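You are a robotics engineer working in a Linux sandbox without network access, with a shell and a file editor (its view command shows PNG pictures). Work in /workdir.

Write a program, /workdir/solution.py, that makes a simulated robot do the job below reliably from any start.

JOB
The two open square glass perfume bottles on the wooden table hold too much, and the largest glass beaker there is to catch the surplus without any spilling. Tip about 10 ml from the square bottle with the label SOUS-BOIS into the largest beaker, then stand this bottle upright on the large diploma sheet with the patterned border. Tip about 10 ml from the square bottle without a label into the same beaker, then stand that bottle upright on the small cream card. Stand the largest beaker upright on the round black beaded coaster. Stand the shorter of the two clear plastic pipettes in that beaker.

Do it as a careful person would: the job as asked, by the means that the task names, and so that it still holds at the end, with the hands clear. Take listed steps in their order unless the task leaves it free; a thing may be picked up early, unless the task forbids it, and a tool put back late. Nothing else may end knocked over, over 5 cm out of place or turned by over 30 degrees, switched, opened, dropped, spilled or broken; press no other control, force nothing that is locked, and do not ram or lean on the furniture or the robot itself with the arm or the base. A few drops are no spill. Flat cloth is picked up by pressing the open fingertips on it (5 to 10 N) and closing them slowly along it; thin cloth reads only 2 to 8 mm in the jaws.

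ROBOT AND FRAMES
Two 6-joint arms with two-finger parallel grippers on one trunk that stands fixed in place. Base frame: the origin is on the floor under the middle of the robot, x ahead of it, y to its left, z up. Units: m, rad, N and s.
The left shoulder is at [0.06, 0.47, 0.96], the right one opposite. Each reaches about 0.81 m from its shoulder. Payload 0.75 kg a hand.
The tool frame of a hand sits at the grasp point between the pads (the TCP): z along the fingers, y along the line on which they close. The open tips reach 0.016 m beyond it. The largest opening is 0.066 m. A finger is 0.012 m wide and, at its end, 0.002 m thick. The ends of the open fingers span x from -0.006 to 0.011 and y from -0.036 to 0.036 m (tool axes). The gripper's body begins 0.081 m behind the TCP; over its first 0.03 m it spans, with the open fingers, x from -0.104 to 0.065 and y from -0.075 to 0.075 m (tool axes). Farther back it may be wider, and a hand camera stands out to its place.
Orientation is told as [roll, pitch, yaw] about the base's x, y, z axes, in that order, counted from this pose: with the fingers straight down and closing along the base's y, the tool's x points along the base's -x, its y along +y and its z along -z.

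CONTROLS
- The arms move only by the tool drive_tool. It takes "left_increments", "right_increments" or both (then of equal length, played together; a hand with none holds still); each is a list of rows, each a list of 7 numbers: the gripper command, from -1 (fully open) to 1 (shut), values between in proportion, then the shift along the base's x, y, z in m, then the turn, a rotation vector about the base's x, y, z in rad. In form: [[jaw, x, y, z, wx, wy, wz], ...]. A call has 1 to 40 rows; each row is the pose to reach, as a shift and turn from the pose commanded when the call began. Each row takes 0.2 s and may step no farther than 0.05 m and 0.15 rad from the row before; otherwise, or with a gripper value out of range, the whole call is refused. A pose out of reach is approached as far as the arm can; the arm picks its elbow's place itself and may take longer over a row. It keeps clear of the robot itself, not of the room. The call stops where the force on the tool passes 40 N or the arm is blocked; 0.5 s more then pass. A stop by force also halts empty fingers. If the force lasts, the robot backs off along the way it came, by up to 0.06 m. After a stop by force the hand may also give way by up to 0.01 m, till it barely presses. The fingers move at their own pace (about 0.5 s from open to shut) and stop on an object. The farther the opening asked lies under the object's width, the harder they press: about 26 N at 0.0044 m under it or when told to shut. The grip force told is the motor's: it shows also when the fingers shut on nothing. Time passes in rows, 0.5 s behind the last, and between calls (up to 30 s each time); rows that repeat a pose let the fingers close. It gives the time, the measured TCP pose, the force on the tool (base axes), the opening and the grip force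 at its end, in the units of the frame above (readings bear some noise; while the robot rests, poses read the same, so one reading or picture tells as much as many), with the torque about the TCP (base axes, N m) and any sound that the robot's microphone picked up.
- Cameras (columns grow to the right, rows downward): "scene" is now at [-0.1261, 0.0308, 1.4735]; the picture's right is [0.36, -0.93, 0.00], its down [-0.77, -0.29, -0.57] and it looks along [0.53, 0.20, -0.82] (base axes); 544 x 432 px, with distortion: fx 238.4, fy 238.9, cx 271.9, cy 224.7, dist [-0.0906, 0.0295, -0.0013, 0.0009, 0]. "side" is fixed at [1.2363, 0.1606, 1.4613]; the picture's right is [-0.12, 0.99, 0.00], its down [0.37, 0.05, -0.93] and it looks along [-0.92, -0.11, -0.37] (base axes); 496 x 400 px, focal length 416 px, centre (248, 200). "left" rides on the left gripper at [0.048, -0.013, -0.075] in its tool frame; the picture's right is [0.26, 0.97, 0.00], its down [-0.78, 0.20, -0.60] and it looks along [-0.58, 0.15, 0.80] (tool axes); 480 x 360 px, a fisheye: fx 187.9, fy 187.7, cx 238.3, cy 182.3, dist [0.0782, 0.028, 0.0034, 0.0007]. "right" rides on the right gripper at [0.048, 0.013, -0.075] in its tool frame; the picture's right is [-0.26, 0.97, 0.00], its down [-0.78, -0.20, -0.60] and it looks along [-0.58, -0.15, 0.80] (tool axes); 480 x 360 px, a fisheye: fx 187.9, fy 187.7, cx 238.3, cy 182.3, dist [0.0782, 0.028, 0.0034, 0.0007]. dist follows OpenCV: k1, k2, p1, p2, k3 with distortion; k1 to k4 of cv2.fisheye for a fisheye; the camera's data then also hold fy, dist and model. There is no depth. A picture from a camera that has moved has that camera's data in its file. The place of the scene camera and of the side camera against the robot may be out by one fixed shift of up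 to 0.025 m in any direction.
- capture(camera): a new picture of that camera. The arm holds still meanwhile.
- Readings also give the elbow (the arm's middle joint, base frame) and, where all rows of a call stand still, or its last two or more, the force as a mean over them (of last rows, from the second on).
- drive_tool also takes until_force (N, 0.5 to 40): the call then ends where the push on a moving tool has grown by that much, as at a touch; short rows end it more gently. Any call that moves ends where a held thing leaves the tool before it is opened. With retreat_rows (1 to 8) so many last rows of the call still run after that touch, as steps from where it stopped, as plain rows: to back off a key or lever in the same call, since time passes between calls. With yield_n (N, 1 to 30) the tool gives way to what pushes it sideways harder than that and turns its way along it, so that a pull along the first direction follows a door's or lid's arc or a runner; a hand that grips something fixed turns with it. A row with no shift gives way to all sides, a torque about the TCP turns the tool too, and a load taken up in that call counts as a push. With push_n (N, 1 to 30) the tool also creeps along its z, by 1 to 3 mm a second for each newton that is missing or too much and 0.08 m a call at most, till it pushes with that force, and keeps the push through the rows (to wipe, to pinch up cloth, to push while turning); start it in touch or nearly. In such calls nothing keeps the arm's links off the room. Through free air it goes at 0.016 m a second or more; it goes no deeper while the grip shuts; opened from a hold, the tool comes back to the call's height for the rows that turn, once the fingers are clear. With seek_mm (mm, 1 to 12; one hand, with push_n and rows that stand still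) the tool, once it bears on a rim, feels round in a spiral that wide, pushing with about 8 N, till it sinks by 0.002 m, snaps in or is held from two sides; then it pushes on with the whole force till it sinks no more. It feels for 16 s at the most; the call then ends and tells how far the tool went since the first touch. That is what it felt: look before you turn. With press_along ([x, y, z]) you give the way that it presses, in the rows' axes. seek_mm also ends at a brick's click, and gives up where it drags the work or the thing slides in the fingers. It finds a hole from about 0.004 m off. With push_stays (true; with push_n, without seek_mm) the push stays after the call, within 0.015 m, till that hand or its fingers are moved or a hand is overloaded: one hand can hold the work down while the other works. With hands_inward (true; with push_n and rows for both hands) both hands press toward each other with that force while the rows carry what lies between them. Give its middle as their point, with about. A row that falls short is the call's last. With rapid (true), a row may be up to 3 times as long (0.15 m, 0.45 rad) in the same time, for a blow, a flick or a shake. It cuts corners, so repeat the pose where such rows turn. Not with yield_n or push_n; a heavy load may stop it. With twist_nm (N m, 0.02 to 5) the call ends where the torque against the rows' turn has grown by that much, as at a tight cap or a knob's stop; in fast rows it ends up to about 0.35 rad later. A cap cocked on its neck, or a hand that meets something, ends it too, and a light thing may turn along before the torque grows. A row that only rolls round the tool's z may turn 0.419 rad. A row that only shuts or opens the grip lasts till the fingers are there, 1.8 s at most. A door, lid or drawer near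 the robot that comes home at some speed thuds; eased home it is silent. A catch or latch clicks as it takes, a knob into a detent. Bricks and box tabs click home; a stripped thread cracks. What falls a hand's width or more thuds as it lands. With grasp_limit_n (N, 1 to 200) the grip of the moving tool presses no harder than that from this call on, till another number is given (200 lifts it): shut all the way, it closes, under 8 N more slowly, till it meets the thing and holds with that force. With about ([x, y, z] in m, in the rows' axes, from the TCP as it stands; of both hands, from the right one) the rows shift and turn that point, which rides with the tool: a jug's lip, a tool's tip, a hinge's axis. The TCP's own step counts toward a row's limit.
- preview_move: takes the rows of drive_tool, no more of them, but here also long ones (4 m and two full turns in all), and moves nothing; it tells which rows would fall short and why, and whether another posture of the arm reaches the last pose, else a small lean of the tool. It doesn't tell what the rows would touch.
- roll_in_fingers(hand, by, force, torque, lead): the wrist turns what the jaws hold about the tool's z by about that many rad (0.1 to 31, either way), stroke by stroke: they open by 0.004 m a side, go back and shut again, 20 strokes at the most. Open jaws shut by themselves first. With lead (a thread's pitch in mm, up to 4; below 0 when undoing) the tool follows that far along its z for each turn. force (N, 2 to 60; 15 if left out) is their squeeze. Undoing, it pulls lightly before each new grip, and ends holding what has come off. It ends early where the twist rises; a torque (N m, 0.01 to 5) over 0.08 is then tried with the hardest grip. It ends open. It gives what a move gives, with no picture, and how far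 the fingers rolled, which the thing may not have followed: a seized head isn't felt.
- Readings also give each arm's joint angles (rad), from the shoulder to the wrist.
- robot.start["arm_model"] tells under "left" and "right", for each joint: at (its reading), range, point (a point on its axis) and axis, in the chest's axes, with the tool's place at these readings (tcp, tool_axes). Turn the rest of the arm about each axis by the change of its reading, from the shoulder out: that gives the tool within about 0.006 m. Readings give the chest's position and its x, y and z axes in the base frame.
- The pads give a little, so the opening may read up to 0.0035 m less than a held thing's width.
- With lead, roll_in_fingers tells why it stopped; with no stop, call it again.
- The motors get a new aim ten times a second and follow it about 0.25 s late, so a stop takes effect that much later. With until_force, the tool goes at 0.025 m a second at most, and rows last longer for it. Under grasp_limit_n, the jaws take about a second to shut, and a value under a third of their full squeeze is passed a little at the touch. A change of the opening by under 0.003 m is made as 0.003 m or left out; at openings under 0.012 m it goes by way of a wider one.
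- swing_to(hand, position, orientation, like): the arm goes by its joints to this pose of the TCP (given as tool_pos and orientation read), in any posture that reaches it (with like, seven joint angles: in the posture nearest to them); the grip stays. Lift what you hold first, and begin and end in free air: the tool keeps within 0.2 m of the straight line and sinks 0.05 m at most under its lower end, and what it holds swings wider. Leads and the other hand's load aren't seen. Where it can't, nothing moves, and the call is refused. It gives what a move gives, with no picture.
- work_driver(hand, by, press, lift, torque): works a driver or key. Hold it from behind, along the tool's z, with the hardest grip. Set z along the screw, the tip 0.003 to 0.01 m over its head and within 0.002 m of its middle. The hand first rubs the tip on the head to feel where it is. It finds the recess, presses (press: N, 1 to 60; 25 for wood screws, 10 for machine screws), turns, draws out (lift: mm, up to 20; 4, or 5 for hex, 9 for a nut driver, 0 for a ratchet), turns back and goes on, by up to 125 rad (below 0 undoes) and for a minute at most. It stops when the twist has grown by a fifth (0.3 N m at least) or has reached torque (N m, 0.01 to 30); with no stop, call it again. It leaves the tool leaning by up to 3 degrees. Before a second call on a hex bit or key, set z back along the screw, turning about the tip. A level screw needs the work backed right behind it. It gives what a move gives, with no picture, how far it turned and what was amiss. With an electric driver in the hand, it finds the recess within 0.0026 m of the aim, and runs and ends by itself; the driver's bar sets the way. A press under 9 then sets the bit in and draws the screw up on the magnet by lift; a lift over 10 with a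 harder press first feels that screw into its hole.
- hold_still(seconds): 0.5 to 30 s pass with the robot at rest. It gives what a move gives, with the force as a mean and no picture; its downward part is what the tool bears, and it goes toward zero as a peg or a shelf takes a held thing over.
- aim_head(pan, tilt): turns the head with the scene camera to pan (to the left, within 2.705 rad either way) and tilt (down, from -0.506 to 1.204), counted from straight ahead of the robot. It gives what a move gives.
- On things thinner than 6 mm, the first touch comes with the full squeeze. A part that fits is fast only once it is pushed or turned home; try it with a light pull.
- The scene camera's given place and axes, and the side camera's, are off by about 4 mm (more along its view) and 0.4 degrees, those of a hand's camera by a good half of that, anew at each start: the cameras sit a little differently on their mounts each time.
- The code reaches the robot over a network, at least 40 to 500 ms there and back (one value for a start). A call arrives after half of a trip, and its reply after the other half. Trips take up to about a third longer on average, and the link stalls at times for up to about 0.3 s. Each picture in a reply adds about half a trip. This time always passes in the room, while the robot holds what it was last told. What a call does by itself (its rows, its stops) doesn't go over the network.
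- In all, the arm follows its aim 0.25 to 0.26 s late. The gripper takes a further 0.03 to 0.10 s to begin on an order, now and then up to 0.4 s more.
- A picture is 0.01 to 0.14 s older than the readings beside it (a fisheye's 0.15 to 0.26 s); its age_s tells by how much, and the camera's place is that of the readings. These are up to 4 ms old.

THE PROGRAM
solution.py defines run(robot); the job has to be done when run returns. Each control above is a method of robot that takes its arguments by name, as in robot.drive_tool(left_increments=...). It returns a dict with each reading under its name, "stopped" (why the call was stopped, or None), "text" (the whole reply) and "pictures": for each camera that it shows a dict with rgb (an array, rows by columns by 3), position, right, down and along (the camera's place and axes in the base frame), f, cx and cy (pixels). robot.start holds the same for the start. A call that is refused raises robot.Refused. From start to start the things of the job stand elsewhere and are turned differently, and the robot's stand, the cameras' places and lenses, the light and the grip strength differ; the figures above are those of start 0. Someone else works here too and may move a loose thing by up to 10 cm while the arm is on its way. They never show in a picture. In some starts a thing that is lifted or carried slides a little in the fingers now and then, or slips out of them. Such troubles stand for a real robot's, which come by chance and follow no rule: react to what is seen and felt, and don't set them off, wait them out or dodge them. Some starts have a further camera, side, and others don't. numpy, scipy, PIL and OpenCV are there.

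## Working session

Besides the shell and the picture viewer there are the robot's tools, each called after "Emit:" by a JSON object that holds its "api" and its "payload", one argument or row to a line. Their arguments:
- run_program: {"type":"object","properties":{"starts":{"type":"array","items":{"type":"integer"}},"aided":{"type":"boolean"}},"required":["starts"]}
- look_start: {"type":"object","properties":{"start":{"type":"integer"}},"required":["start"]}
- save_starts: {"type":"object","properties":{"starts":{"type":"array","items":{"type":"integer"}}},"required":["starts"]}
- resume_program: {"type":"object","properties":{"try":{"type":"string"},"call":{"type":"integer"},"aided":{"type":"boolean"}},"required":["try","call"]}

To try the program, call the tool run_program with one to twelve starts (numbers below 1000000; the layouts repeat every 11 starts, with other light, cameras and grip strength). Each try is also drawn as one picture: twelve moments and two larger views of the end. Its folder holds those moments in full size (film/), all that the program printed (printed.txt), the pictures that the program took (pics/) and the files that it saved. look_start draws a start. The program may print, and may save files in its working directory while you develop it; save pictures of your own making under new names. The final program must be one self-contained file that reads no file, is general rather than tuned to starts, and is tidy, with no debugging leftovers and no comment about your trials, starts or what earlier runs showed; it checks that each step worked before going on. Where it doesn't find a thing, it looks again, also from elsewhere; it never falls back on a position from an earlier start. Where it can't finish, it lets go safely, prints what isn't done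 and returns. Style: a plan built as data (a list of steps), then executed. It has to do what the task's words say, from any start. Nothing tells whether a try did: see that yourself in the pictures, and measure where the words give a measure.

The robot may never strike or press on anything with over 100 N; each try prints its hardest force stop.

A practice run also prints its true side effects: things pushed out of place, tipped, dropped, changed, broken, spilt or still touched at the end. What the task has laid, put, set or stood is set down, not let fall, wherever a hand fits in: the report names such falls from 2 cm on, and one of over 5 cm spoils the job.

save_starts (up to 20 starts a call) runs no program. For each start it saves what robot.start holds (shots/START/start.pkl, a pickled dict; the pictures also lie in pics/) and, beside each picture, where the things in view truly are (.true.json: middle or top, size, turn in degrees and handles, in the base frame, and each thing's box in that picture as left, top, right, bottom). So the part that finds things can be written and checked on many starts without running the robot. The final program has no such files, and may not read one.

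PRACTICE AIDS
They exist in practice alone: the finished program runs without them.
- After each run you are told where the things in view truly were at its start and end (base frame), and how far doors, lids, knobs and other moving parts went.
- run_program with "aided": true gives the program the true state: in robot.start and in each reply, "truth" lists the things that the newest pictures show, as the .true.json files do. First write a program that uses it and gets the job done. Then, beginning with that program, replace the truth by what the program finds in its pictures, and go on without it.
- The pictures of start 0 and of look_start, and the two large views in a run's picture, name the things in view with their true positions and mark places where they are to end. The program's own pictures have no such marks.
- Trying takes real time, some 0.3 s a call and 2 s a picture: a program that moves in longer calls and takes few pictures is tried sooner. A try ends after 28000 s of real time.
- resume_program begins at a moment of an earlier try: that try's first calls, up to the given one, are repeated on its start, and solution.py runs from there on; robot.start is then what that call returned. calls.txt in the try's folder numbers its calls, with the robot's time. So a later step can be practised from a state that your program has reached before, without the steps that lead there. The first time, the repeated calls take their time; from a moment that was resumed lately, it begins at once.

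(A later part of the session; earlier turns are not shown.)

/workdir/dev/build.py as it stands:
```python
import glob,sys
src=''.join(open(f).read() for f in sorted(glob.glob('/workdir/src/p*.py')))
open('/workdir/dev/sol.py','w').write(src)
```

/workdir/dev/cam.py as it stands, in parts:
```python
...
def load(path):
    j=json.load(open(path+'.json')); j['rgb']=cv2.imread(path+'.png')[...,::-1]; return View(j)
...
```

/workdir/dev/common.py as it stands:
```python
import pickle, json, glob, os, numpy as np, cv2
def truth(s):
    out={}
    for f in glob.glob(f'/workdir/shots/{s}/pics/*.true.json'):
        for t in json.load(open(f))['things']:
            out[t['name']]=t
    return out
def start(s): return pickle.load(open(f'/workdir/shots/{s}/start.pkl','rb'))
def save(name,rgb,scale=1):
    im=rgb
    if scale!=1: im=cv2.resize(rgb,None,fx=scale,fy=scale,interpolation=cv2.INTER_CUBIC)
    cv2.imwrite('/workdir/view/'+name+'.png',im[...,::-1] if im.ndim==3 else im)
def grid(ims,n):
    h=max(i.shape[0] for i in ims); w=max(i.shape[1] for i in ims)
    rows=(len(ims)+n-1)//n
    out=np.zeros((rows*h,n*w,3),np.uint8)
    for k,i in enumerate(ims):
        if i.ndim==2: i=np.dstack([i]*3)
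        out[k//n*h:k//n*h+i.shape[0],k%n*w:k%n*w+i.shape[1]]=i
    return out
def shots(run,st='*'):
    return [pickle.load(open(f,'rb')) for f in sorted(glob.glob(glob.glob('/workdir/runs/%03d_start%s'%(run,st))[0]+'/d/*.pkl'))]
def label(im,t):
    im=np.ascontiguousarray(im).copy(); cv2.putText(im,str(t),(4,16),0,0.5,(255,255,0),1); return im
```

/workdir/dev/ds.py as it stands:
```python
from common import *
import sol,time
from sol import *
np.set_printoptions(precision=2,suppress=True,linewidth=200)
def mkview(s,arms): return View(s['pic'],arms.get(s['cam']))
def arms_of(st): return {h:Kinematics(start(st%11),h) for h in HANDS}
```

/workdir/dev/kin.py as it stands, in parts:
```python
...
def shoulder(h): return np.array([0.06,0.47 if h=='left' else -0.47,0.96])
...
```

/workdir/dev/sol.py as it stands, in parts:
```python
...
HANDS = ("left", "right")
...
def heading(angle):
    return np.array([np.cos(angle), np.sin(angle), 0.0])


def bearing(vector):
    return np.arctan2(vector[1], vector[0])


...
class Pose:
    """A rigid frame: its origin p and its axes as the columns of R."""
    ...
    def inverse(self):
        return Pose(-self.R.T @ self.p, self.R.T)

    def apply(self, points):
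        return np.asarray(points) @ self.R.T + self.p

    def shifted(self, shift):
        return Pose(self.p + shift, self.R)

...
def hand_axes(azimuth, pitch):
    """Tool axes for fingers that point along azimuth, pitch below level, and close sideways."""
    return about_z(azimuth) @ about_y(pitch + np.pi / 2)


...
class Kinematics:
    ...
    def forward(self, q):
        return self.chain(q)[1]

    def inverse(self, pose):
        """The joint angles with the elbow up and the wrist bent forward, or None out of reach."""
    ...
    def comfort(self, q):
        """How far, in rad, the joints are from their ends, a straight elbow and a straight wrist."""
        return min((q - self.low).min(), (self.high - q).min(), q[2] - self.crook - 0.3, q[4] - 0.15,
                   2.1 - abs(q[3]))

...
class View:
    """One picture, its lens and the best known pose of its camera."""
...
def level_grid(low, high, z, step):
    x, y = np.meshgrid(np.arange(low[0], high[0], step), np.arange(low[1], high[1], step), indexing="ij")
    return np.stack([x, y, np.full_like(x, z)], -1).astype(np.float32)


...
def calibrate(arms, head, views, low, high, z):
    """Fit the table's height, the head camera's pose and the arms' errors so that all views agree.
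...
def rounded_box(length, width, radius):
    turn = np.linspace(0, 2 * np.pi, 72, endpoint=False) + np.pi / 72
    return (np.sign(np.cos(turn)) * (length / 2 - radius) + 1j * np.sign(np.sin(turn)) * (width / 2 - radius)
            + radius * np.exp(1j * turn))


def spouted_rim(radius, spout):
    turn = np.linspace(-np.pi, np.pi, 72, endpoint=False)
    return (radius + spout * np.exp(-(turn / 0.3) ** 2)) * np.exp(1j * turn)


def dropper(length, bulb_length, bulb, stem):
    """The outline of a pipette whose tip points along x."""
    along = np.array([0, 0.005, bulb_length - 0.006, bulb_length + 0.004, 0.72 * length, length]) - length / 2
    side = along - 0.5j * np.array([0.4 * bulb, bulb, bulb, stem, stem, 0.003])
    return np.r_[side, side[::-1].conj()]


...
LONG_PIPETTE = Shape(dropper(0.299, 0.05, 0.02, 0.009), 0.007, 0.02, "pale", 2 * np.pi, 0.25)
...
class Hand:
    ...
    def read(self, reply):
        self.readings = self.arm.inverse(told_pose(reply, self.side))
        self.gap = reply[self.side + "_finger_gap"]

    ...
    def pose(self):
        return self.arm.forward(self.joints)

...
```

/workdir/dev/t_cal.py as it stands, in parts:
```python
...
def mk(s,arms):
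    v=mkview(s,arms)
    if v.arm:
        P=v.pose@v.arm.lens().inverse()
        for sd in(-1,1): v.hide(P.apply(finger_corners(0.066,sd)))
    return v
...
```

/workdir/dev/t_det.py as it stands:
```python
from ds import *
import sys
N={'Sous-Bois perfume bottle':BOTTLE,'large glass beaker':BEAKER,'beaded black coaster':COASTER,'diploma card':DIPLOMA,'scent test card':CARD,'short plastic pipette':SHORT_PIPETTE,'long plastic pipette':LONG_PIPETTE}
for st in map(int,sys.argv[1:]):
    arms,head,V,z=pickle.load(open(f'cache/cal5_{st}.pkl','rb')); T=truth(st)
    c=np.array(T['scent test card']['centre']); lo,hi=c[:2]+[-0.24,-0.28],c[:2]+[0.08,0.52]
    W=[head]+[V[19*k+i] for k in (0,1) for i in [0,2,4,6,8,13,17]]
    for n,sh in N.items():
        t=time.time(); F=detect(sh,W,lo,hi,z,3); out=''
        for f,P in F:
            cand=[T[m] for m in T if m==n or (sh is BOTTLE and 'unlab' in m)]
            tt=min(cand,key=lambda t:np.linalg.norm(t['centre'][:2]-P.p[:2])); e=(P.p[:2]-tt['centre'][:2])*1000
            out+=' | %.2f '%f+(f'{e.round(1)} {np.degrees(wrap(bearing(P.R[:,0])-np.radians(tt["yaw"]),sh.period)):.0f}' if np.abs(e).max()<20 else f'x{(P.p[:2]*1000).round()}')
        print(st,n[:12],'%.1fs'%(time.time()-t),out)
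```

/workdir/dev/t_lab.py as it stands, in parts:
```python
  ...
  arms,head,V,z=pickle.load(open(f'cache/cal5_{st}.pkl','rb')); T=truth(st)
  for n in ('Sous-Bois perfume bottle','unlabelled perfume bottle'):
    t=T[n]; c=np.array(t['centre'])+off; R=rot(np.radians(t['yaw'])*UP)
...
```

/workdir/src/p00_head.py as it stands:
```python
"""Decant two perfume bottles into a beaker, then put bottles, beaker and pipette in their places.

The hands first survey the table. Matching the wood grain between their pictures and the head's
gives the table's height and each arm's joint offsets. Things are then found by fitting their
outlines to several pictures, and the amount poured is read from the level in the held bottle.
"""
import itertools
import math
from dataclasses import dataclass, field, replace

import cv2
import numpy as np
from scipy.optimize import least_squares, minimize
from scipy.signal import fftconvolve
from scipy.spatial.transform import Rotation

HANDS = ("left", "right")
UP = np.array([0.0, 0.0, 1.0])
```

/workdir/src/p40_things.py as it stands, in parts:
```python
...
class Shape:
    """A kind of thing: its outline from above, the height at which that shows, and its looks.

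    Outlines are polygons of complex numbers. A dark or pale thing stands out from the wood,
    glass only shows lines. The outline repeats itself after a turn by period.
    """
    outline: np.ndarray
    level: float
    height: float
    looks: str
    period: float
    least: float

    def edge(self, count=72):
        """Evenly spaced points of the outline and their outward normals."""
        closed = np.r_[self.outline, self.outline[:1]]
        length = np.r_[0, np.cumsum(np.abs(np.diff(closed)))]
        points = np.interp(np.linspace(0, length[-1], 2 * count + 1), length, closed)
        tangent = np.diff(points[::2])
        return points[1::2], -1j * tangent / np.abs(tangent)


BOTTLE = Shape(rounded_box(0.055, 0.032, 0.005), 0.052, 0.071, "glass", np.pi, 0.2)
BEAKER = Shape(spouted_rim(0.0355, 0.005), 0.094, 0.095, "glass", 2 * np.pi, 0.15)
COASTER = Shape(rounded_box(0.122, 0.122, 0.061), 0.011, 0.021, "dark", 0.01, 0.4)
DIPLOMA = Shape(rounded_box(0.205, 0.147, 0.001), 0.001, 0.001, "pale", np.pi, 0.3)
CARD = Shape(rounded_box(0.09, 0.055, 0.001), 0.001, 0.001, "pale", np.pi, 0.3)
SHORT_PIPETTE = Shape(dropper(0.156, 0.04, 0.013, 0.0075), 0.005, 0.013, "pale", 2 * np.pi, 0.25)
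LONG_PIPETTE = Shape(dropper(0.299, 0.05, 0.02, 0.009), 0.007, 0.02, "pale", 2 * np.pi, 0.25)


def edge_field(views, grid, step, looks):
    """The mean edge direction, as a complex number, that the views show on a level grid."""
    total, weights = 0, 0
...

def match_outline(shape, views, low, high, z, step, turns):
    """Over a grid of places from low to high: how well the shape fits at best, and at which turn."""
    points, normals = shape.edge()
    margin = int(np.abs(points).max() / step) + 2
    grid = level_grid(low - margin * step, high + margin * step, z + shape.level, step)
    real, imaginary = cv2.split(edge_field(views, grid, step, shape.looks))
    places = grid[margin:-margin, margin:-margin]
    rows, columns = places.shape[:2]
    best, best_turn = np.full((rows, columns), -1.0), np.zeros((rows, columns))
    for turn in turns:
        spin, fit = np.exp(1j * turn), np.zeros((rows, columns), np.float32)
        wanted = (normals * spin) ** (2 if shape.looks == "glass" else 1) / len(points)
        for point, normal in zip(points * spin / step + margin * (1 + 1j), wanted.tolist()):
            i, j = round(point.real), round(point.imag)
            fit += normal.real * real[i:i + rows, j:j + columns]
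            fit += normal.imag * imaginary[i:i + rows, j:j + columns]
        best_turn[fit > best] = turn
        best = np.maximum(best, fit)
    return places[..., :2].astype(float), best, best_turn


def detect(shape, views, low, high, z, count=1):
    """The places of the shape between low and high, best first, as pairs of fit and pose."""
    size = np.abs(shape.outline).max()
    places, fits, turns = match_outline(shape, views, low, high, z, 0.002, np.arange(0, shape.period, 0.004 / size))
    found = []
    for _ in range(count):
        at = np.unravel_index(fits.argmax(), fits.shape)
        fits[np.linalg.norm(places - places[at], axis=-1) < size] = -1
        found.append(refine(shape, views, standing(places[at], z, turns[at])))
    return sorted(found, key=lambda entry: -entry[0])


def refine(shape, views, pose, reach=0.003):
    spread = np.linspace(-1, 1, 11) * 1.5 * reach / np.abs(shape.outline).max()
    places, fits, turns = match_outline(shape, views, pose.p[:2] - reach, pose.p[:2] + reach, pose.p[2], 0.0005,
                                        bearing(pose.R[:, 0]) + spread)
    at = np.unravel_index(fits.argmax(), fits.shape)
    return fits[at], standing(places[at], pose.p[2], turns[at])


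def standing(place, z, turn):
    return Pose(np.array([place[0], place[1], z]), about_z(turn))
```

```bash
cd /workdir; python - <<'E'
s=open('src/p40_things.py').read()
a=s.index('def match_outline'); b=s.index('def detect')
s=s[:a]+'''def match_outline(shape, views, low, high, z, step, turns):
    """Over a grid of places from low to high: how well the shape fits at best, and at which turn.

    The weakest sixth of the outline counts extra, so that a stray line or corner fits badly.
    """
    points, normals = shape.edge()
    margin = int(np.abs(points).max() / step) + 2
    grid = level_grid(low - margin * step, high + margin * step, z + shape.level, step)
    real, imaginary = cv2.split(edge_field(views, grid, step, shape.looks))
    places = grid[margin:-margin, margin:-margin]
    rows, columns = places.shape[:2]
    best, best_turn = np.full((rows, columns), -1.0), np.zeros((rows, columns))
    for turn in turns:
        spin, parts = np.exp(1j * turn), np.zeros((6, rows, columns), np.float32)
        wanted = (normals * spin) ** (2 if shape.looks == "glass" else 1) * 6 / len(points)
        for n, (point, normal) in enumerate(zip(points * spin / step + margin * (1 + 1j), wanted.tolist())):
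            i, j = round(point.real), round(point.imag)
            parts[6 * n // len(points)] += (normal.real * real[i:i + rows, j:j + columns]
                                            + normal.imag * imaginary[i:i + rows, j:j + columns])
        fit = 0.6 * parts.mean(0) + 0.4 * parts.min(0)
        best_turn[fit > best] = turn
        best = np.maximum(best, fit)
    return places[..., :2].astype(float), best, best_turn


'''+s[b:]
s+='''

def guess_table(head):
    """The fit and the pose of the coaster at the height at which its size suits the head's picture."""
    low, high, best = np.array([0.1, -0.9]), np.array([0.9, 0.9]), (0, None)
    for z in np.arange(0.6, head.pose.p[2] - 0.3, 0.025):
        places, fits, _ = match_outline(COASTER, [head], low, high, z, 0.005, [0])
        if fits.max() > best[0]:
            best = fits.max(), standing(places.reshape(-1, 2)[fits.argmax()], z, 0)
    if best[1] is None:
        return best
    sight = best[1].p - head.pose.p
    return max((refine(COASTER, [head], best[1].shifted(sight * share), 0.006)
                for share in np.arange(-0.08, 0.08, 0.01)), key=lambda entry: entry[0])
'''
open('src/p40_things.py','w').write(s)
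E
cd dev; python build.py; cat > t_z.py <<'E'
from ds import *
for st in range(20):
    s=start(st); head=View(s['pictures']['scene']); T=truth(st); t=time.time()
    f,P=guess_table(head); z=P.p[2]; out=f'{st} {time.time()-t:.1f}s {f:.2f} {(P.p-T["beaded black coaster"]["centre"]+[0,0,0.011])*1000}'
    for n,sh in (('diploma card',DIPLOMA),('scent test card',CARD)):
        F=detect(sh,[head],P.p[:2]-[0.2,0.5],P.p[:2]+[0.3,0.5],z,2)
        out+=f' | {F[0][0]:.2f} {F[1][0]:.2f} {(F[0][1].p-T[n]["centre"])[:2]*1000}'
    print(out,'%.1f'%(time.time()-t))
E
export OMP_NUM_THREADS=1 OPENBLAS_NUM_THREADS=1; (python t_det.py 1 8 > /tmp/o1 2>&1 &  python t_z.py > /tmp/o2 2>&1; wait); cat /tmp/o1 /tmp/o2
```

```text
1 Sous-Bois pe 1.3s  | 0.34 [1.5 0.5] 0 | 0.29 [-0.5 -0. ] -4 | 0.14 x[ 234. -340.]
1 large glass  2.2s  | 0.40 [3.5 2. ] 14 | 0.10 x[315. -61.] | 0.08 x[ 322. -270.]
1 beaded black 1.4s  | 0.77 [0.5 1. ] 0 | 0.17 x[331. 354.] | 0.14 x[ 370. -183.]
1 diploma card 5.5s  | 0.83 [-3.   0.5] 0 | 0.26 x[ 398. -110.] | 0.21 x[537. 345.]
1 scent test c 1.1s  | 0.90 [-0.  2.] -0 | 0.28 x[409. 260.] | 0.26 x[431. 187.]
1 short plasti 2.4s  | 0.73 [-0.   1.5] 90 | 0.62 x[475. 225.] | 0.37 x[472. 321.]
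1 long plastic 9.6s  | 0.60 x[472. 271.] | 0.23 x[ 254. -359.] | 0.22 x[ 387. -248.]
8 Sous-Bois pe 1.0s  | 0.33 [ 2.  -0.5] -2 | 0.25 [2.5 0.5] 1 | 0.21 x[232. 537.]
8 large glass  1.7s  | 0.47 [-4.  -8.5] 0 | 0.14 x[274. 372.] | 0.10 x[294.  61.]
8 beaded black 1.3s  | 0.65 [-3. -6.] 0 | 0.27 x[416. 526.] | 0.18 x[336. 268.]
8 diploma card 5.1s  | 0.66 [ 1.5 -5. ] -1 | 0.26 x[395.  81.] | 0.18 x[537.  69.]
8 scent test c 1.8s  | 0.89 [-2. -8.] -0 | 0.30 x[434. 434.] | 0.29 x[435. 382.]
8 short plasti 3.1s  | 0.76 x[480. 432.] | 0.69 [-6. -7.] 88 | 0.68 x[481. 507.]
8 long plastic 6.1s  | 0.71 [  5. -12.] 86 | 0.27 x[477. 334.] | 0.22 x[384. -56.]
0 2.0s 0.80 [-32.92  -4.31  26.86] | 0.72 0.29 [-35.92 -15.31] | 0.80 0.40 [-36.42  -3.31] 7.3
1 1.7s 0.82 [-33.89   8.04  24.97] | 0.80 0.34 [-40.39  -1.46] | 0.82 0.35 [-37.39   9.54] 6.5
2 1.3s 0.80 [-26.36  24.27  29.69] | 0.76 0.32 [-26.86  10.27] | 0.77 0.45 [-32.36  23.77] 5.9
3 1.3s 0.82 [-16.14  21.21  19.21] | 0.82 0.34 [-18.64  13.21] | 0.83 0.39 [-21.14  23.21] 5.8
4 1.8s 0.82 [-27.57  17.24  26.08] | 0.70 0.33 [-25.57   6.74] | 0.82 0.45 [-31.07  18.74] 6.3
5 1.1s 0.79 [-2.57  6.33 31.21] | 0.67 0.31 [-5.57 -5.67] | 0.82 0.45 [-6.07  7.83] 4.4
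6 1.0s 0.79 [-32.48   1.91  31.24] | 0.78 0.35 [-30.48 -12.59] | 0.83 0.41 [-36.98   1.91] 4.4
7 1.7s 0.82 [-16.01 -10.6   19.78] | 0.86 0.36 [-15.01 -18.1 ] | 0.87 0.34 [-19.01 -10.6 ] 6.3
8 0.9s 0.80 [-6.38 -0.76 25.65] | 0.77 0.32 [ -6.88 -15.26] | 0.85 0.39 [-10.38   0.24] 4.4
9 1.6s 0.73 [-14.78   1.28  26.86] | 0.67 0.36 [-12.78 -15.22] | 0.83 0.35 [-20.78   0.78] 5.4
10 1.5s 0.80 [ 6.46  1.85 24.36] | 0.77 0.31 [ 1.96 -9.15] | 0.82 0.38 [2.46 2.85] 6.0
11 1.6s 0.80 [-30.4  -17.69  40.28] | 0.66 0.31 [-30.9  -29.19] | 0.79 0.46 [-34.4  -16.69] 6.1
12 1.5s 0.82 [-8.14  8.68 19.07] | 0.80 0.33 [-8.14 -1.32] | 0.82 0.35 [-12.64   7.68] 5.0
13 1.2s 0.79 [-13.68  13.46  29.66] | 0.76 0.37 [-15.18  -0.54] | 0.72 0.35 [-16.68  13.96] 4.6
14 1.0s 0.83 [-22.3  -13.82  19.95] | 0.84 0.36 [-26.8  -22.32] | 0.85 0.38 [-26.3  -13.32] 4.0
15 1.2s 0.79 [-38.02 -14.5   25.13] | 0.67 0.30 [-38.02 -26.  ] | 0.84 0.36 [-43.02 -14.5 ] 5.3
16 1.3s 0.81 [-17.43 -25.6   35.49] | 0.68 0.31 [-19.93 -39.1 ] | 0.79 0.39 [-21.43 -25.1 ] 4.3
17 0.8s 0.80 [-29.89  15.04  29.62] | 0.81 0.33 [-31.89   4.54] | 0.79 0.41 [-32.39  15.54] 4.4
18 1.1s 0.83 [-4.76 -0.97 24.52] | 0.84 0.35 [-7.26 -9.97] | 0.85 0.36 [-8.26 -1.47] 5.3
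19 1.2s 0.80 [-0.44  6.7  19.43] | 0.79 0.33 [ 0.06 -0.3 ] | 0.82 0.40 [-4.44  8.2 ] 4.2
```

```bash
cd /workdir; python - <<'E'
s=open('src/p40_things.py').read()
s=s[:s.index('def guess_table')]+'''def guess_table(head):
    """Poses of coaster and diploma at the height that suits their sizes in the head's picture, or None."""
    low, high, best, coaster = np.array([0.1, -0.9]), np.array([0.9, 0.9]), COASTER.least, None
    for z in np.arange(0.5, head.pose.p[2] - 0.3, 0.025):
        places, fits, _ = match_outline(COASTER, [head], low, high, z, 0.005, [0])
        if fits.max() > best:
            best, coaster = fits.max(), standing(places.reshape(-1, 2)[fits.argmax()], z, 0)
    if coaster is None:
        return None

    def farther(pose, share):
        return pose.shifted(share * (pose.p - head.pose.p))

    sheet = detect(DIPLOMA, [head], coaster.p[:2] - [0.25, 0.55], coaster.p[:2] + [0.25, 0.55], coaster.p[2])[0][1]
    shares = np.arange(-0.05, 0.12, 0.01)
    fits = [refine(DIPLOMA, [head], farther(sheet, share), 0.008)[0] for share in shares]
    if max(fits) < DIPLOMA.least:
        return None
    return [farther(pose, shares[np.argmax(fits)]) for pose in (coaster, sheet)]
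'''
s=s.replace('''    Outlines are polygons of complex numbers. A dark or pale thing stands out from the wood,
    glass only shows lines. The outline repeats itself after a turn by period.
    """''','''    Outlines are polygons of complex numbers. A dark or pale thing stands out from the wood,
    glass only shows lines. The outline repeats itself after a turn by period. A fit under least
    isn't believed.
    """''')
s=s.replace('''        return points[1::2], -1j * tangent / np.abs(tangent)
''','''        return points[1::2], -1j * tangent / np.abs(tangent)

    def block(self):
        """Half the length, half the width and the corners' radius of a prism that holds the thing."""
        half = np.abs(self.outline.real).max() + 0.001, np.abs(self.outline.imag).max() + 0.001
        reach = np.abs(self.outline).max() + 0.001
        return *half, min(min(half), (np.hypot(*half) - reach) / (np.sqrt(2) - 1))

    def body(self):
        """Points on the thing's surface, in its own frame."""
        ring = self.edge(16)[0] * 1.03
        return np.array([[p.real, p.imag, z] for z in np.linspace(0, self.level + 0.003, 4) for p in ring]
                        + [[0, 0, self.height]])
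''')
s=s.replace('0.071, "glass", np.pi, 0.2)','0.071, "glass", np.pi, 0.24)').replace('2 * np.pi, 0.15)','2 * np.pi, 0.22)').replace('"pale", np.pi, 0.3)','"pale", np.pi, 0.5)').replace('2 * np.pi, 0.25)','2 * np.pi, 0.42)').replace('0.01, 0.4)','0.01, 0.45)')
s+='''

@dataclass(eq=False)
class Thing:
    """A thing of the job. Its pose lies in the middle of its foot, and is None while it is held."""
    name: str
    shape: Shape
    pose: Pose = None
'''
open('src/p40_things.py','w').write(s)
s=open('src/p00_head.py').read().replace('import itertools','import heapq\nimport itertools')
open('src/p00_head.py','w').write(s)
E
cat > src/p45_hull.py <<'E'


# ---------------------------------------------------------------- room to move

def finger_corners(opening, side):
    """The corners of one finger in the tool frame."""
    return np.array([[x, side * (opening / 2 + out), z]
                     for z, half, thick in ((0.018, 0.008, 0.003), (-0.048, 0.034, 0.031), (-0.1, 0.034, 0.031))
                     for x in (-half, half) for out in (-0.002, thick)])


FINGER_BALLS = np.array([[0, 0.001, 0.01, 0.007], [0, 0.005, -0.008, 0.012], [-0.011, 0.01, -0.03, 0.012],
                         [0.011, 0.01, -0.03, 0.012], [-0.018, 0.014, -0.055, 0.016], [0.018, 0.014, -0.055, 0.016]])
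PALM_BALLS = np.array([[0, y, -0.09, 0.028] for y in np.linspace(-0.055, 0.055, 5)]
                      + [[0.05, y, -0.083, 0.018] for y in (-0.013, 0.013)]
                      + [[-0.09, 0, -0.12, 0.04], [0, 0, -0.13, 0.045], [0, 0, -0.19, 0.05]])


class Space:
    """The room that a hand has with this opening and load, and the postures and paths within it.

    Where it is touching things, those don't count, and fingers and load may reach the table.
    """

    def __init__(self, table, hand, opening, load=None, hold=None, touching=(), tilt=np.pi):
        self.arm, self.table, self.hold, self.tilt = hand.arm, table, hold, tilt
        finger = FINGER_BALLS + [0, opening / 2, 0, 0]
        carried = hold.inverse().apply(load.shape.body()) if load else np.zeros((0, 3))
        balls = np.r_[PALM_BALLS, finger, finger * [1, -1, 1, 1], np.pad(carried, ((0, 0), (0, 1)))]
        self.centres, self.radii = balls[:, :3], np.r_[[0.04] * 4, balls[:, 3]]
        self.floor = np.full(len(self.radii), table.z)
        self.floor[4 + len(PALM_BALLS):] -= 0.02 * bool(touching)
        blocks = [(*thing.pose.p[:2], bearing(thing.pose.R[:, 0]), *thing.shape.block(),
                   thing.pose.p[2] + thing.shape.height)
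                  for thing in table.things if thing.pose and thing is not load and thing not in touching]
        blocks += [(*other.arm.forward(other.home).p[:2], 0, 0.12, 0.12, 0.12, 2.0)
                   for other in table.hands if other is not hand]
        x, y, turn, self.length, self.width, self.corner, self.top = np.transpose(blocks)[..., None]
        self.place, self.spin = x + 1j * y, np.exp(-1j * turn)

    def margin(self, q):
        """The least distance from hand, forearm and load to anything."""
        elbow, tool = self.arm.chain(q)
        forearm = np.linspace(elbow, tool.p - self.arm.tool * tool.R[:, 2], 4, endpoint=False)
        x, y, z = np.r_[forearm, tool.apply(self.centres)].T
        local = (x + 1j * y - self.place) * self.spin
        aside = np.hypot(np.maximum(np.abs(local.real) - self.length + self.corner, 0),
                         np.maximum(np.abs(local.imag) - self.width + self.corner, 0)) - self.corner
        above = z - self.top
        gaps = np.where((aside > 0) & (above > 0), np.hypot(aside, above), np.maximum(aside, above)).min(0)
        own_base = np.hypot(x - self.arm.shoulder[0], y - self.arm.shoulder[1]) - 0.07
        gaps[4:] = np.minimum(gaps, np.minimum(own_base, x - self.arm.shoulder[0]))[4:]
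        return (np.minimum(np.minimum(gaps, z - self.floor), self.table.fence - x) - self.radii).min()

    def ease(self, poses):
        """From 0 to 1, how roomy the tightest of these tool poses is; below 0 if one is impossible."""
        postures = []
        for pose in poses:
            postures.append(self.arm.inverse(pose))
            if postures[-1] is None or self.arm.comfort(postures[-1]) < 0.04:
                return -1
        if len(postures) > 1 and np.abs(np.diff(postures, axis=0)).max() > 1.2:
            return -1
        return min(1, *(min((self.arm.comfort(q) - 0.04) / 0.2, (self.margin(q) - 0.003) / 0.015) for q in postures))

    def passable(self, a, b, least):
        for q in np.linspace(a, b, int(np.abs(b - a).max() / 0.05) + 2)[1:]:
            if self.margin(q) < least:
                return False
            if self.hold and (self.arm.forward(q).R @ self.hold.R.T)[2, 2] < np.cos(self.tilt):
                return False
        return True

    def stopovers(self, q, other):
        """Postures above this one and nearer to the shoulder, also turned toward the other."""
        pose = self.arm.forward(q)
        out = heading(bearing(pose.p - self.arm.shoulder))
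        poses = [pose.shifted(lift * UP - back * out) for lift in (0.05, 0.12) for back in (0, 0.07)]
        pitch = np.arctan2(-pose.R[2, 2], -pose.R[2, 0])
        for reach, share in itertools.product((0.28, 0.4), (0, 0.33, 0.66)):
            between = q + share * (other - q)
            azimuth = bearing(self.arm.forward(between).R[:, 1]) - np.pi / 2
            for slope in pitch, np.clip(pitch, 1.0, 1.5):
                axes = hand_axes(azimuth, slope)
                place = self.arm.shoulder + reach * heading(between[0]) + self.arm.tool * axes[:, 2]
                poses.append(Pose(np.r_[place[:2], self.table.z + 0.19], axes))
        return [q for q in map(self.arm.inverse, poses) if q is not None and self.arm.comfort(q) > 0.04]

    def route(self, start, goal):
        """A short chain of postures from start to goal, each joined to the next in joint space."""
        nodes = [start, goal] + self.stopovers(start, goal) + self.stopovers(goal, start)
        least = min(0.03, self.margin(start) - 0.003, self.margin(goal) - 0.003)

        def cost(a, b):
            return np.linalg.norm((nodes[a] - nodes[b]) * [1, 1, 1, 0.4, 0.4, 0.3]) + 0.1

        queue, reached = [(0, 0, [0])], set()
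        while queue:
            _, spent, chain = heapq.heappop(queue)
            last = chain[-1]
            if last in reached or last and not self.passable(nodes[chain[-2]], nodes[last], least):
                continue
            if last == 1:
                return [nodes[n] for n in chain[1:]]
            reached.add(last)
            for n in set(range(len(nodes))) - reached:
                heapq.heappush(queue, (spent + cost(last, n) + cost(n, 1), spent + cost(last, n), chain + [n]))
        return None
E
cd dev; python build.py; cat > t_z.py <<'E'
from ds import *
for st in range(20):
    s=start(st); head=View(s['pictures']['scene']); T=truth(st); t=time.time()
    P=guess_table(head); print(st,'%.1f'%(time.time()-t),(P[0].p-T["beaded black coaster"]["centre"]+[0,0,0.011])*1000,(P[1].p-T["diploma card"]["centre"])*1000)
for s in (BOTTLE,BEAKER,COASTER,CARD,SHORT_PIPETTE): print(np.array(s.block())*1000)
E
export OMP_NUM_THREADS=1 OPENBLAS_NUM_THREADS=1; python t_z.py
```

```text
0 5.5 [-28.4   -3.82  17.39] [-30.5  -16.24  17.39]
1 5.1 [-26.27   5.06   9.95] [-14.57  11.51   9.95]
2 4.4 [-14.44  16.06  13.78] [-11.04  12.42  13.78]
3 5.8 [-14.52  21.61  13.95] [-13.36  14.65  13.95]
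4 5.9 [-19.39  21.77  11.54] [ 2.21 18.32 11.54]
5 5.8 [13.21 13.05 12.02] [ 2.36  6.85 12.02]
6 5.3 [-24.47  -2.89  16.85] [-26.57  -6.96  16.85]
7 5.9 [-12.68 -14.13  14.7 ] [ -9.8  -16.21  14.7 ]Traceback (most recent call last):
  File "/workdir/dev/t_z.py", line 4, in <module>
    P=guess_table(head); print(st,'%.1f'%(time.time()-t),(P[0].p-T["beaded black coaster"]["centre"]+[0,0,0.011])*1000,(P[1].p-T["diploma card"]["centre"])*1000)
                                                          ~^^^
TypeError: 'NoneType' object is not subscriptable
```

```bash
cd /workdir/dev; cat > t_tune.py <<'E'
from ds import *
D=[]
for st in (0,1,6,8):
    arms,head,V,z=pickle.load(open(f'cache/cal5_{st}.pkl','rb')); T=truth(st); D.append((V[::2],z,T,head))
def ev(sh,names,poses={}):
    out=[]
    for k,(V,z,T,head) in enumerate(D):
        for n in names:
            if (k,n) not in poses:
                c=np.array(T[n]['centre'][:2]); poses[k,n]=detect(sh,V,c-0.02,c+0.02,z)[0][1]
            out.append(refine(sh,V,poses[k,n])[0])
    return np.mean(out)
B=['Sous-Bois perfume bottle','unlabelled perfume bottle']
for d in (0.116,0.119,0.122,0.125): print('coaster',d,[round(ev(replace(COASTER,outline=rounded_box(d,d,d/2),level=l),['beaded black coaster']),3) for l in (0.007,0.011,0.015)])
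for L,W in ((0.053,0.03),(0.055,0.032),(0.057,0.034),(0.055,0.03),(0.057,0.032),(0.059,0.035)): print('bottle',L,W,[round(ev(replace(BOTTLE,outline=rounded_box(L,W,0.005),level=l),B),3) for l in (0.049,0.052,0.055)])
for r in (0.034,0.035,0.036,0.037): print('beaker',r,[round(ev(replace(BEAKER,outline=spouted_rim(r,0.005),level=l),['large glass beaker']),3) for l in (0.092,0.094,0.096)])
for s in (0.003,0.007,0.009): print('spout',s,ev(replace(BEAKER,outline=spouted_rim(0.0355,s)),['large glass beaker']))
for a in ((0.156,0.04,0.013,0.0075),(0.156,0.036,0.013,0.0075),(0.156,0.044,0.013,0.0075),(0.156,0.04,0.014,0.009),(0.156,0.04,0.012,0.006)): print(a,ev(replace(SHORT_PIPETTE,outline=dropper(*a)),['short plastic pipette']))
for a in ((0.299,0.05,0.02,0.009),(0.299,0.06,0.02,0.009),(0.299,0.04,0.02,0.009),(0.299,0.07,0.02,0.009),(0.299,0.06,0.02,0.011)): print(a,ev(replace(LONG_PIPETTE,outline=dropper(*a)),['long plastic pipette']))
for a in ((0.205,0.147),(0.203,0.145),(0.207,0.149)): print(a,ev(replace(DIPLOMA,outline=rounded_box(*a,0.001)),['diploma card']))
E
export OMP_NUM_THREADS=1 OPENBLAS_NUM_THREADS=1; python t_tune.py | sed 's/np.float64//g'
```

```text
coaster 0.116 [(0.384), (0.381), (0.347)]
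coaster 0.119 [(0.379), (0.367), (0.342)]
coaster 0.122 [(0.356), (0.347), (0.325)]
coaster 0.125 [(0.329), (0.312), (0.295)]
bottle 0.053 0.03 [(0.335), (0.39), (0.396)]
bottle 0.055 0.032 [(0.331), (0.403), (0.422)]
bottle 0.057 0.034 [(0.314), (0.387), (0.421)]
bottle 0.055 0.03 [(0.328), (0.392), (0.391)]
bottle 0.057 0.032 [(0.319), (0.396), (0.416)]
bottle 0.059 0.035 [(0.297), (0.355), (0.391)]
beaker 0.034 [(0.424), (0.431), (0.396)]
beaker 0.035 [(0.423), (0.462), (0.457)]
beaker 0.036 [(0.388), (0.457), (0.474)]
beaker 0.037 [(0.316), (0.421), (0.398)]
spout 0.003 0.4732886552810669
spout 0.007 0.4398893490433693
spout 0.009 0.4296066612005234
(0.156, 0.04, 0.013, 0.0075) 0.6732857525348663
(0.156, 0.036, 0.013, 0.0075) 0.6420684158802032
(0.156, 0.044, 0.013, 0.0075) 0.6871454566717148
(0.156, 0.04, 0.014, 0.009) 0.7335855960845947
(0.156, 0.04, 0.012, 0.006) 0.5533628314733505
(0.299, 0.05, 0.02, 0.009) 0.6243837848305702
(0.299, 0.06, 0.02, 0.009) 0.6242672801017761
(0.299, 0.04, 0.02, 0.009) 0.6087336540222168
(0.299, 0.07, 0.02, 0.009) 0.6229216977953911
(0.299, 0.06, 0.02, 0.011) 0.6680932641029358
(0.205, 0.147) 0.8243477195501328
(0.203, 0.145) 0.7933351546525955
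(0.207, 0.149) 0.8048463314771652
```

```bash
cd /workdir/dev; cat > t_tune2.py <<'E'
exec(open('t_tune.py').read().split('def ev')[0])
for V,z,T,head in D:
    c=np.array(T['beaded black coaster']['centre'][:2])
    for W in (V,V+[head],[head]):
        f,P=detect(COASTER,W,c-0.02,c+0.02,z)[0]; print('%.2f'%f,(P.p[:2]-c)*1000,end=' | ')
    print(match_outline(COASTER,V,c-0.02,c+0.02,z,0.002,[0])[1].max())
E
export OMP_NUM_THREADS=1 OPENBLAS_NUM_THREADS=1; python t_tune2.py
```

```text
0.56 [1.5 5.5] | 0.57 [1.5 5.5] | 0.73 [1. 5.] | 0.5072291493415833
0.64 [0.5 0.5] | 0.65 [0.5 0.5] | 0.79 [-0.   0.5] | 0.5907753109931946
0.61 [-7.5 -0. ] | 0.61 [-7.5 -0.5] | 0.52 [-8.5 -1. ] | 0.5980846881866455
0.63 [-3. -6.] | 0.64 [-3. -6.] | 0.71 [-3.5 -6. ] | 0.6243388652801514
```

```bash
cd /workdir; python - <<'E'
s=open('src/p40_things.py').read()
s=s.replace('rounded_box(0.055, 0.032, 0.005), 0.052','rounded_box(0.056, 0.033, 0.005), 0.054').replace('spouted_rim(0.0355, 0.005), 0.094','spouted_rim(0.0357, 0.004), 0.095')
s=s.replace('dropper(0.156, 0.04, 0.013, 0.0075)','dropper(0.156, 0.043, 0.014, 0.009)').replace('dropper(0.299, 0.05, 0.02, 0.009)','dropper(0.299, 0.055, 0.02, 0.011)')
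a=s.index('    def farther(pose, share)'); b=s.index('@dataclass(eq=False)\nclass Thing')
s=s[:a]+'''    def farther(pose, share):
        return pose.shifted(share * (pose.p - head.pose.p))

    def sheet_near(pose, reach):
        return detect(DIPLOMA, [head], pose.p[:2] - reach, pose.p[:2] + reach, pose.p[2])[0]

    sheet, shares = sheet_near(coaster, np.array([0.25, 0.55]))[1], np.arange(-0.06, 0.1, 0.015)
    sheets = [sheet_near(farther(sheet, share), 0.02) for share in shares]
    best = np.argmax([fit for fit, _ in sheets])
    return (farther(coaster, shares[best]), sheets[best][1]) if sheets[best][0] > DIPLOMA.least else None


'''+s[b:]
s=s.replace('rounded_box(0.122, 0.122, 0.061)','rounded_box(0.125, 0.125, 0.0625)')
open('src/p40_things.py','w').write(s)
E
cd dev; python build.py; cat > t_tune2.py <<'E'
exec(open('t_tune.py').read().split("B=[")[0])
ev(COASTER,['beaded black coaster'])
for d in (0.119,0.122,0.125,0.128): print('coaster',d,[round(float(ev(replace(COASTER,outline=rounded_box(d,d,d/2),level=l),['beaded black coaster'])),3) for l in (0.007,0.011,0.015)])
E
export OMP_NUM_THREADS=1 OPENBLAS_NUM_THREADS=1; python t_tune2.py > /tmp/o1 & python t_z.py; wait; cat /tmp/o1
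```

```text
0 8.2 [-35.17  -5.68  24.49] [-33.42 -13.45  24.49]
1 7.7 [-26.67   5.3   11.35] [-29.47   3.19  11.35]
2 7.4 [-11.87  14.95  11.12] [-8.92 12.79 11.12]
3 6.8 [-12.46  21.31  11.32] [-11.72  16.17  11.32]
4 6.5 [-23.95  20.59  16.39] [-16.11  14.34  16.39]
5 7.2 [ 8.39 11.75 16.82] [ 8.07  6.76 16.82]
6 7.5 [-18.61  -1.67  12.3 ] [-12.53  -7.48  12.3 ]
7 7.0 [-10.52 -14.64  12.16] [ -8.09 -15.73  12.16]
8 6.2 [-1.92  0.45 15.84] [ 0.74 -8.16 15.84]
9 6.3 [1.98 4.4  5.1 ] [7.04 1.42 5.1 ]
10 6.5 [15.17  3.04 11.06] [13.94 -0.66 11.06]
11 7.1 [-26.84 -18.54  30.41] [-23.79 -21.69  30.41]
12 7.3 [-5.93  5.77 11.1 ] [-1.39  1.   11.1 ]
13 7.2 [-4.04  8.89 18.98] [-4.35  1.77 18.98]
14 7.5 [-16.94 -15.23  12.42] [-20.22 -19.87  12.42]
15 7.7 [-35.63 -12.29  15.17] [-29.12 -19.41  15.17]
16 7.4 [-12.55 -23.75  27.27] [-12.94 -33.28  27.27]
17 7.6 [-21.16  10.63  18.86] [-21.5    8.13  18.86]
18 8.1 [-1.88 -2.95 19.29] [-2.67 -8.01 19.29]
19 7.7 [ 5.34  7.55 11.65] [ 7.75  4.85 11.65]
[29.   17.5   5.19]
[40.7  36.7  34.05]
[63.44 63.44 63.3 ]
[46.   28.5   1.81]
[79.    8.    0.85]
coaster 0.119 [0.294, 0.343, 0.437]
coaster 0.122 [0.518, 0.605, 0.511]
coaster 0.125 [0.645, 0.731, 0.548]
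coaster 0.128 [0.671, 0.696, 0.517]
```

```bash
cd /workdir; python - <<'E'
s=open('src/p40_things.py').read()
a=s.index('def guess_table'); b=s.index('@dataclass(eq=False)\nclass Thing')
s=s[:a]+'''def guess_coaster(head):
    """The coaster's pose, at the height that suits its size in the head's picture, or None."""
    low, high, guesses = np.array([0.1, -0.9]), np.array([0.9, 0.9]), []
    for z in np.arange(0.5, head.pose.p[2] - 0.3, 0.0125):
        places, fits, _ = match_outline(COASTER, [head], low, high, z, 0.005, [0])
        guesses.append(refine(COASTER, [head], standing(places.reshape(-1, 2)[fits.argmax()], z, 0)))
    fit, pose = max(guesses, key=lambda guess: guess[0])
    return pose if fit > COASTER.least else None


'''+s[b:]
open('src/p40_things.py','w').write(s)
E
cd dev; python build.py; cat > t_z.py <<'E'
from ds import *
for st in range(20):
    s=start(st); head=View(s['pictures']['scene']); T=truth(st); t=time.time()
    P=guess_coaster(head); print(st,'%.1f'%(time.time()-t),(P.p-T["beaded black coaster"]["centre"]+[0,0,0.011])*1000)
E
cat > t_cal2.py <<'E'
exec(open('t_cal.py').read().split('for st in')[0])
for st in (0,6,8):
    S=shots(5,st); T=truth(st); c=np.array(T['scent test card']['centre']); lo,hi=c[:2]+[-0.24,-0.28],c[:2]+[0.2,0.52]
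    for z0 in (0.90,0.975):
        arms=arms_of(st); head=mk(S[0],arms); V=[mk(S[2+19*k+i],arms) for k in (0,1) for i in [0,2,4,6,8,13,17]]
        t=time.time(); g=calibrate(list(arms.values()),head,V,lo,hi,z0)
        print(st,z0,g and g.z,[arms[h].offsets*1000 for h in HANDS])
E
export OMP_NUM_THREADS=1 OPENBLAS_NUM_THREADS=1; python t_cal2.py > /tmp/o1 & python t_z.py; wait; cat /tmp/o1
```

```text
0 4.2 [-29.5  -3.5  22.5]
1 4.4 [-22.5   4.5  10. ]
2 4.3 [-19.5  21.5  22.5]
3 4.7 [-9.  20.5 10. ]
4 4.3 [ 1.5 25.  -2.5]
5 4.2 [ 6.5  8.5 22.5]
6 4.2 [-24.   -1.   22.5]
7 4.3 [ -7.5 -13.   10. ]
8 4.5 [ 7.5  1.  10. ]
9 4.1 [ 2.  4. 10.]
10 4.4 [19.   3.5 10. ]
11 4.2 [-13.5 -14.   22.5]
12 4.5 [-0.5  7.  10. ]
13 4.4 [-6.5 11.  22.5]
14 4.7 [-14.5 -15.5  10. ]
15 4.8 [-24.  -12.5  10. ]
16 4.7 [ -5.  -23.5  22.5]
17 5.0 [-24.   13.   22.5]
18 4.7 [ 7.5 -4.5 10. ]
19 4.8 [ 7.5  7.5 10. ]
0 0.9 0.9396034226067519 [array([-18.43,   3.32,  -2.33,  85.67,   6.86, -46.51]), array([ 10.52,   8.4 , -12.83,   3.  , -27.89,   9.56])]
0 0.975 0.939448703196592 [array([-17.36,   3.78,  -2.74,  84.84,   8.16, -46.61]), array([ 10.97,   9.14, -12.53,   3.2 , -29.02,  10.1 ])]
6 0.9 0.9409012934163309 [array([ 19.58, -11.53,   8.58, -43.34,  43.55, -21.88]), array([ -6.85,   4.57,   1.93,  30.2 ,  33.88, -76.51])]
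6 0.975 0.9413896615223083 [array([ 17.19, -11.11,   8.33, -39.43,  44.67, -23.73]), array([ -6.7 ,   3.34,   2.13,  30.45,  34.  , -76.23])]
8 0.9 0.9367965238136265 [array([ 18.9 , -10.37,   9.78,   3.89, -24.4 ,  75.26]), array([-26.17,   0.9 ,  -2.78,   4.45,  36.85, -66.8 ])]
8 0.975 0.9355582111469622 [array([-10.38, -11.84,  13.89,   0.87, -25.45,  77.62]), array([ -3.33,  14.35,  -8.4 , -39.21,  53.44,   5.29])]
```

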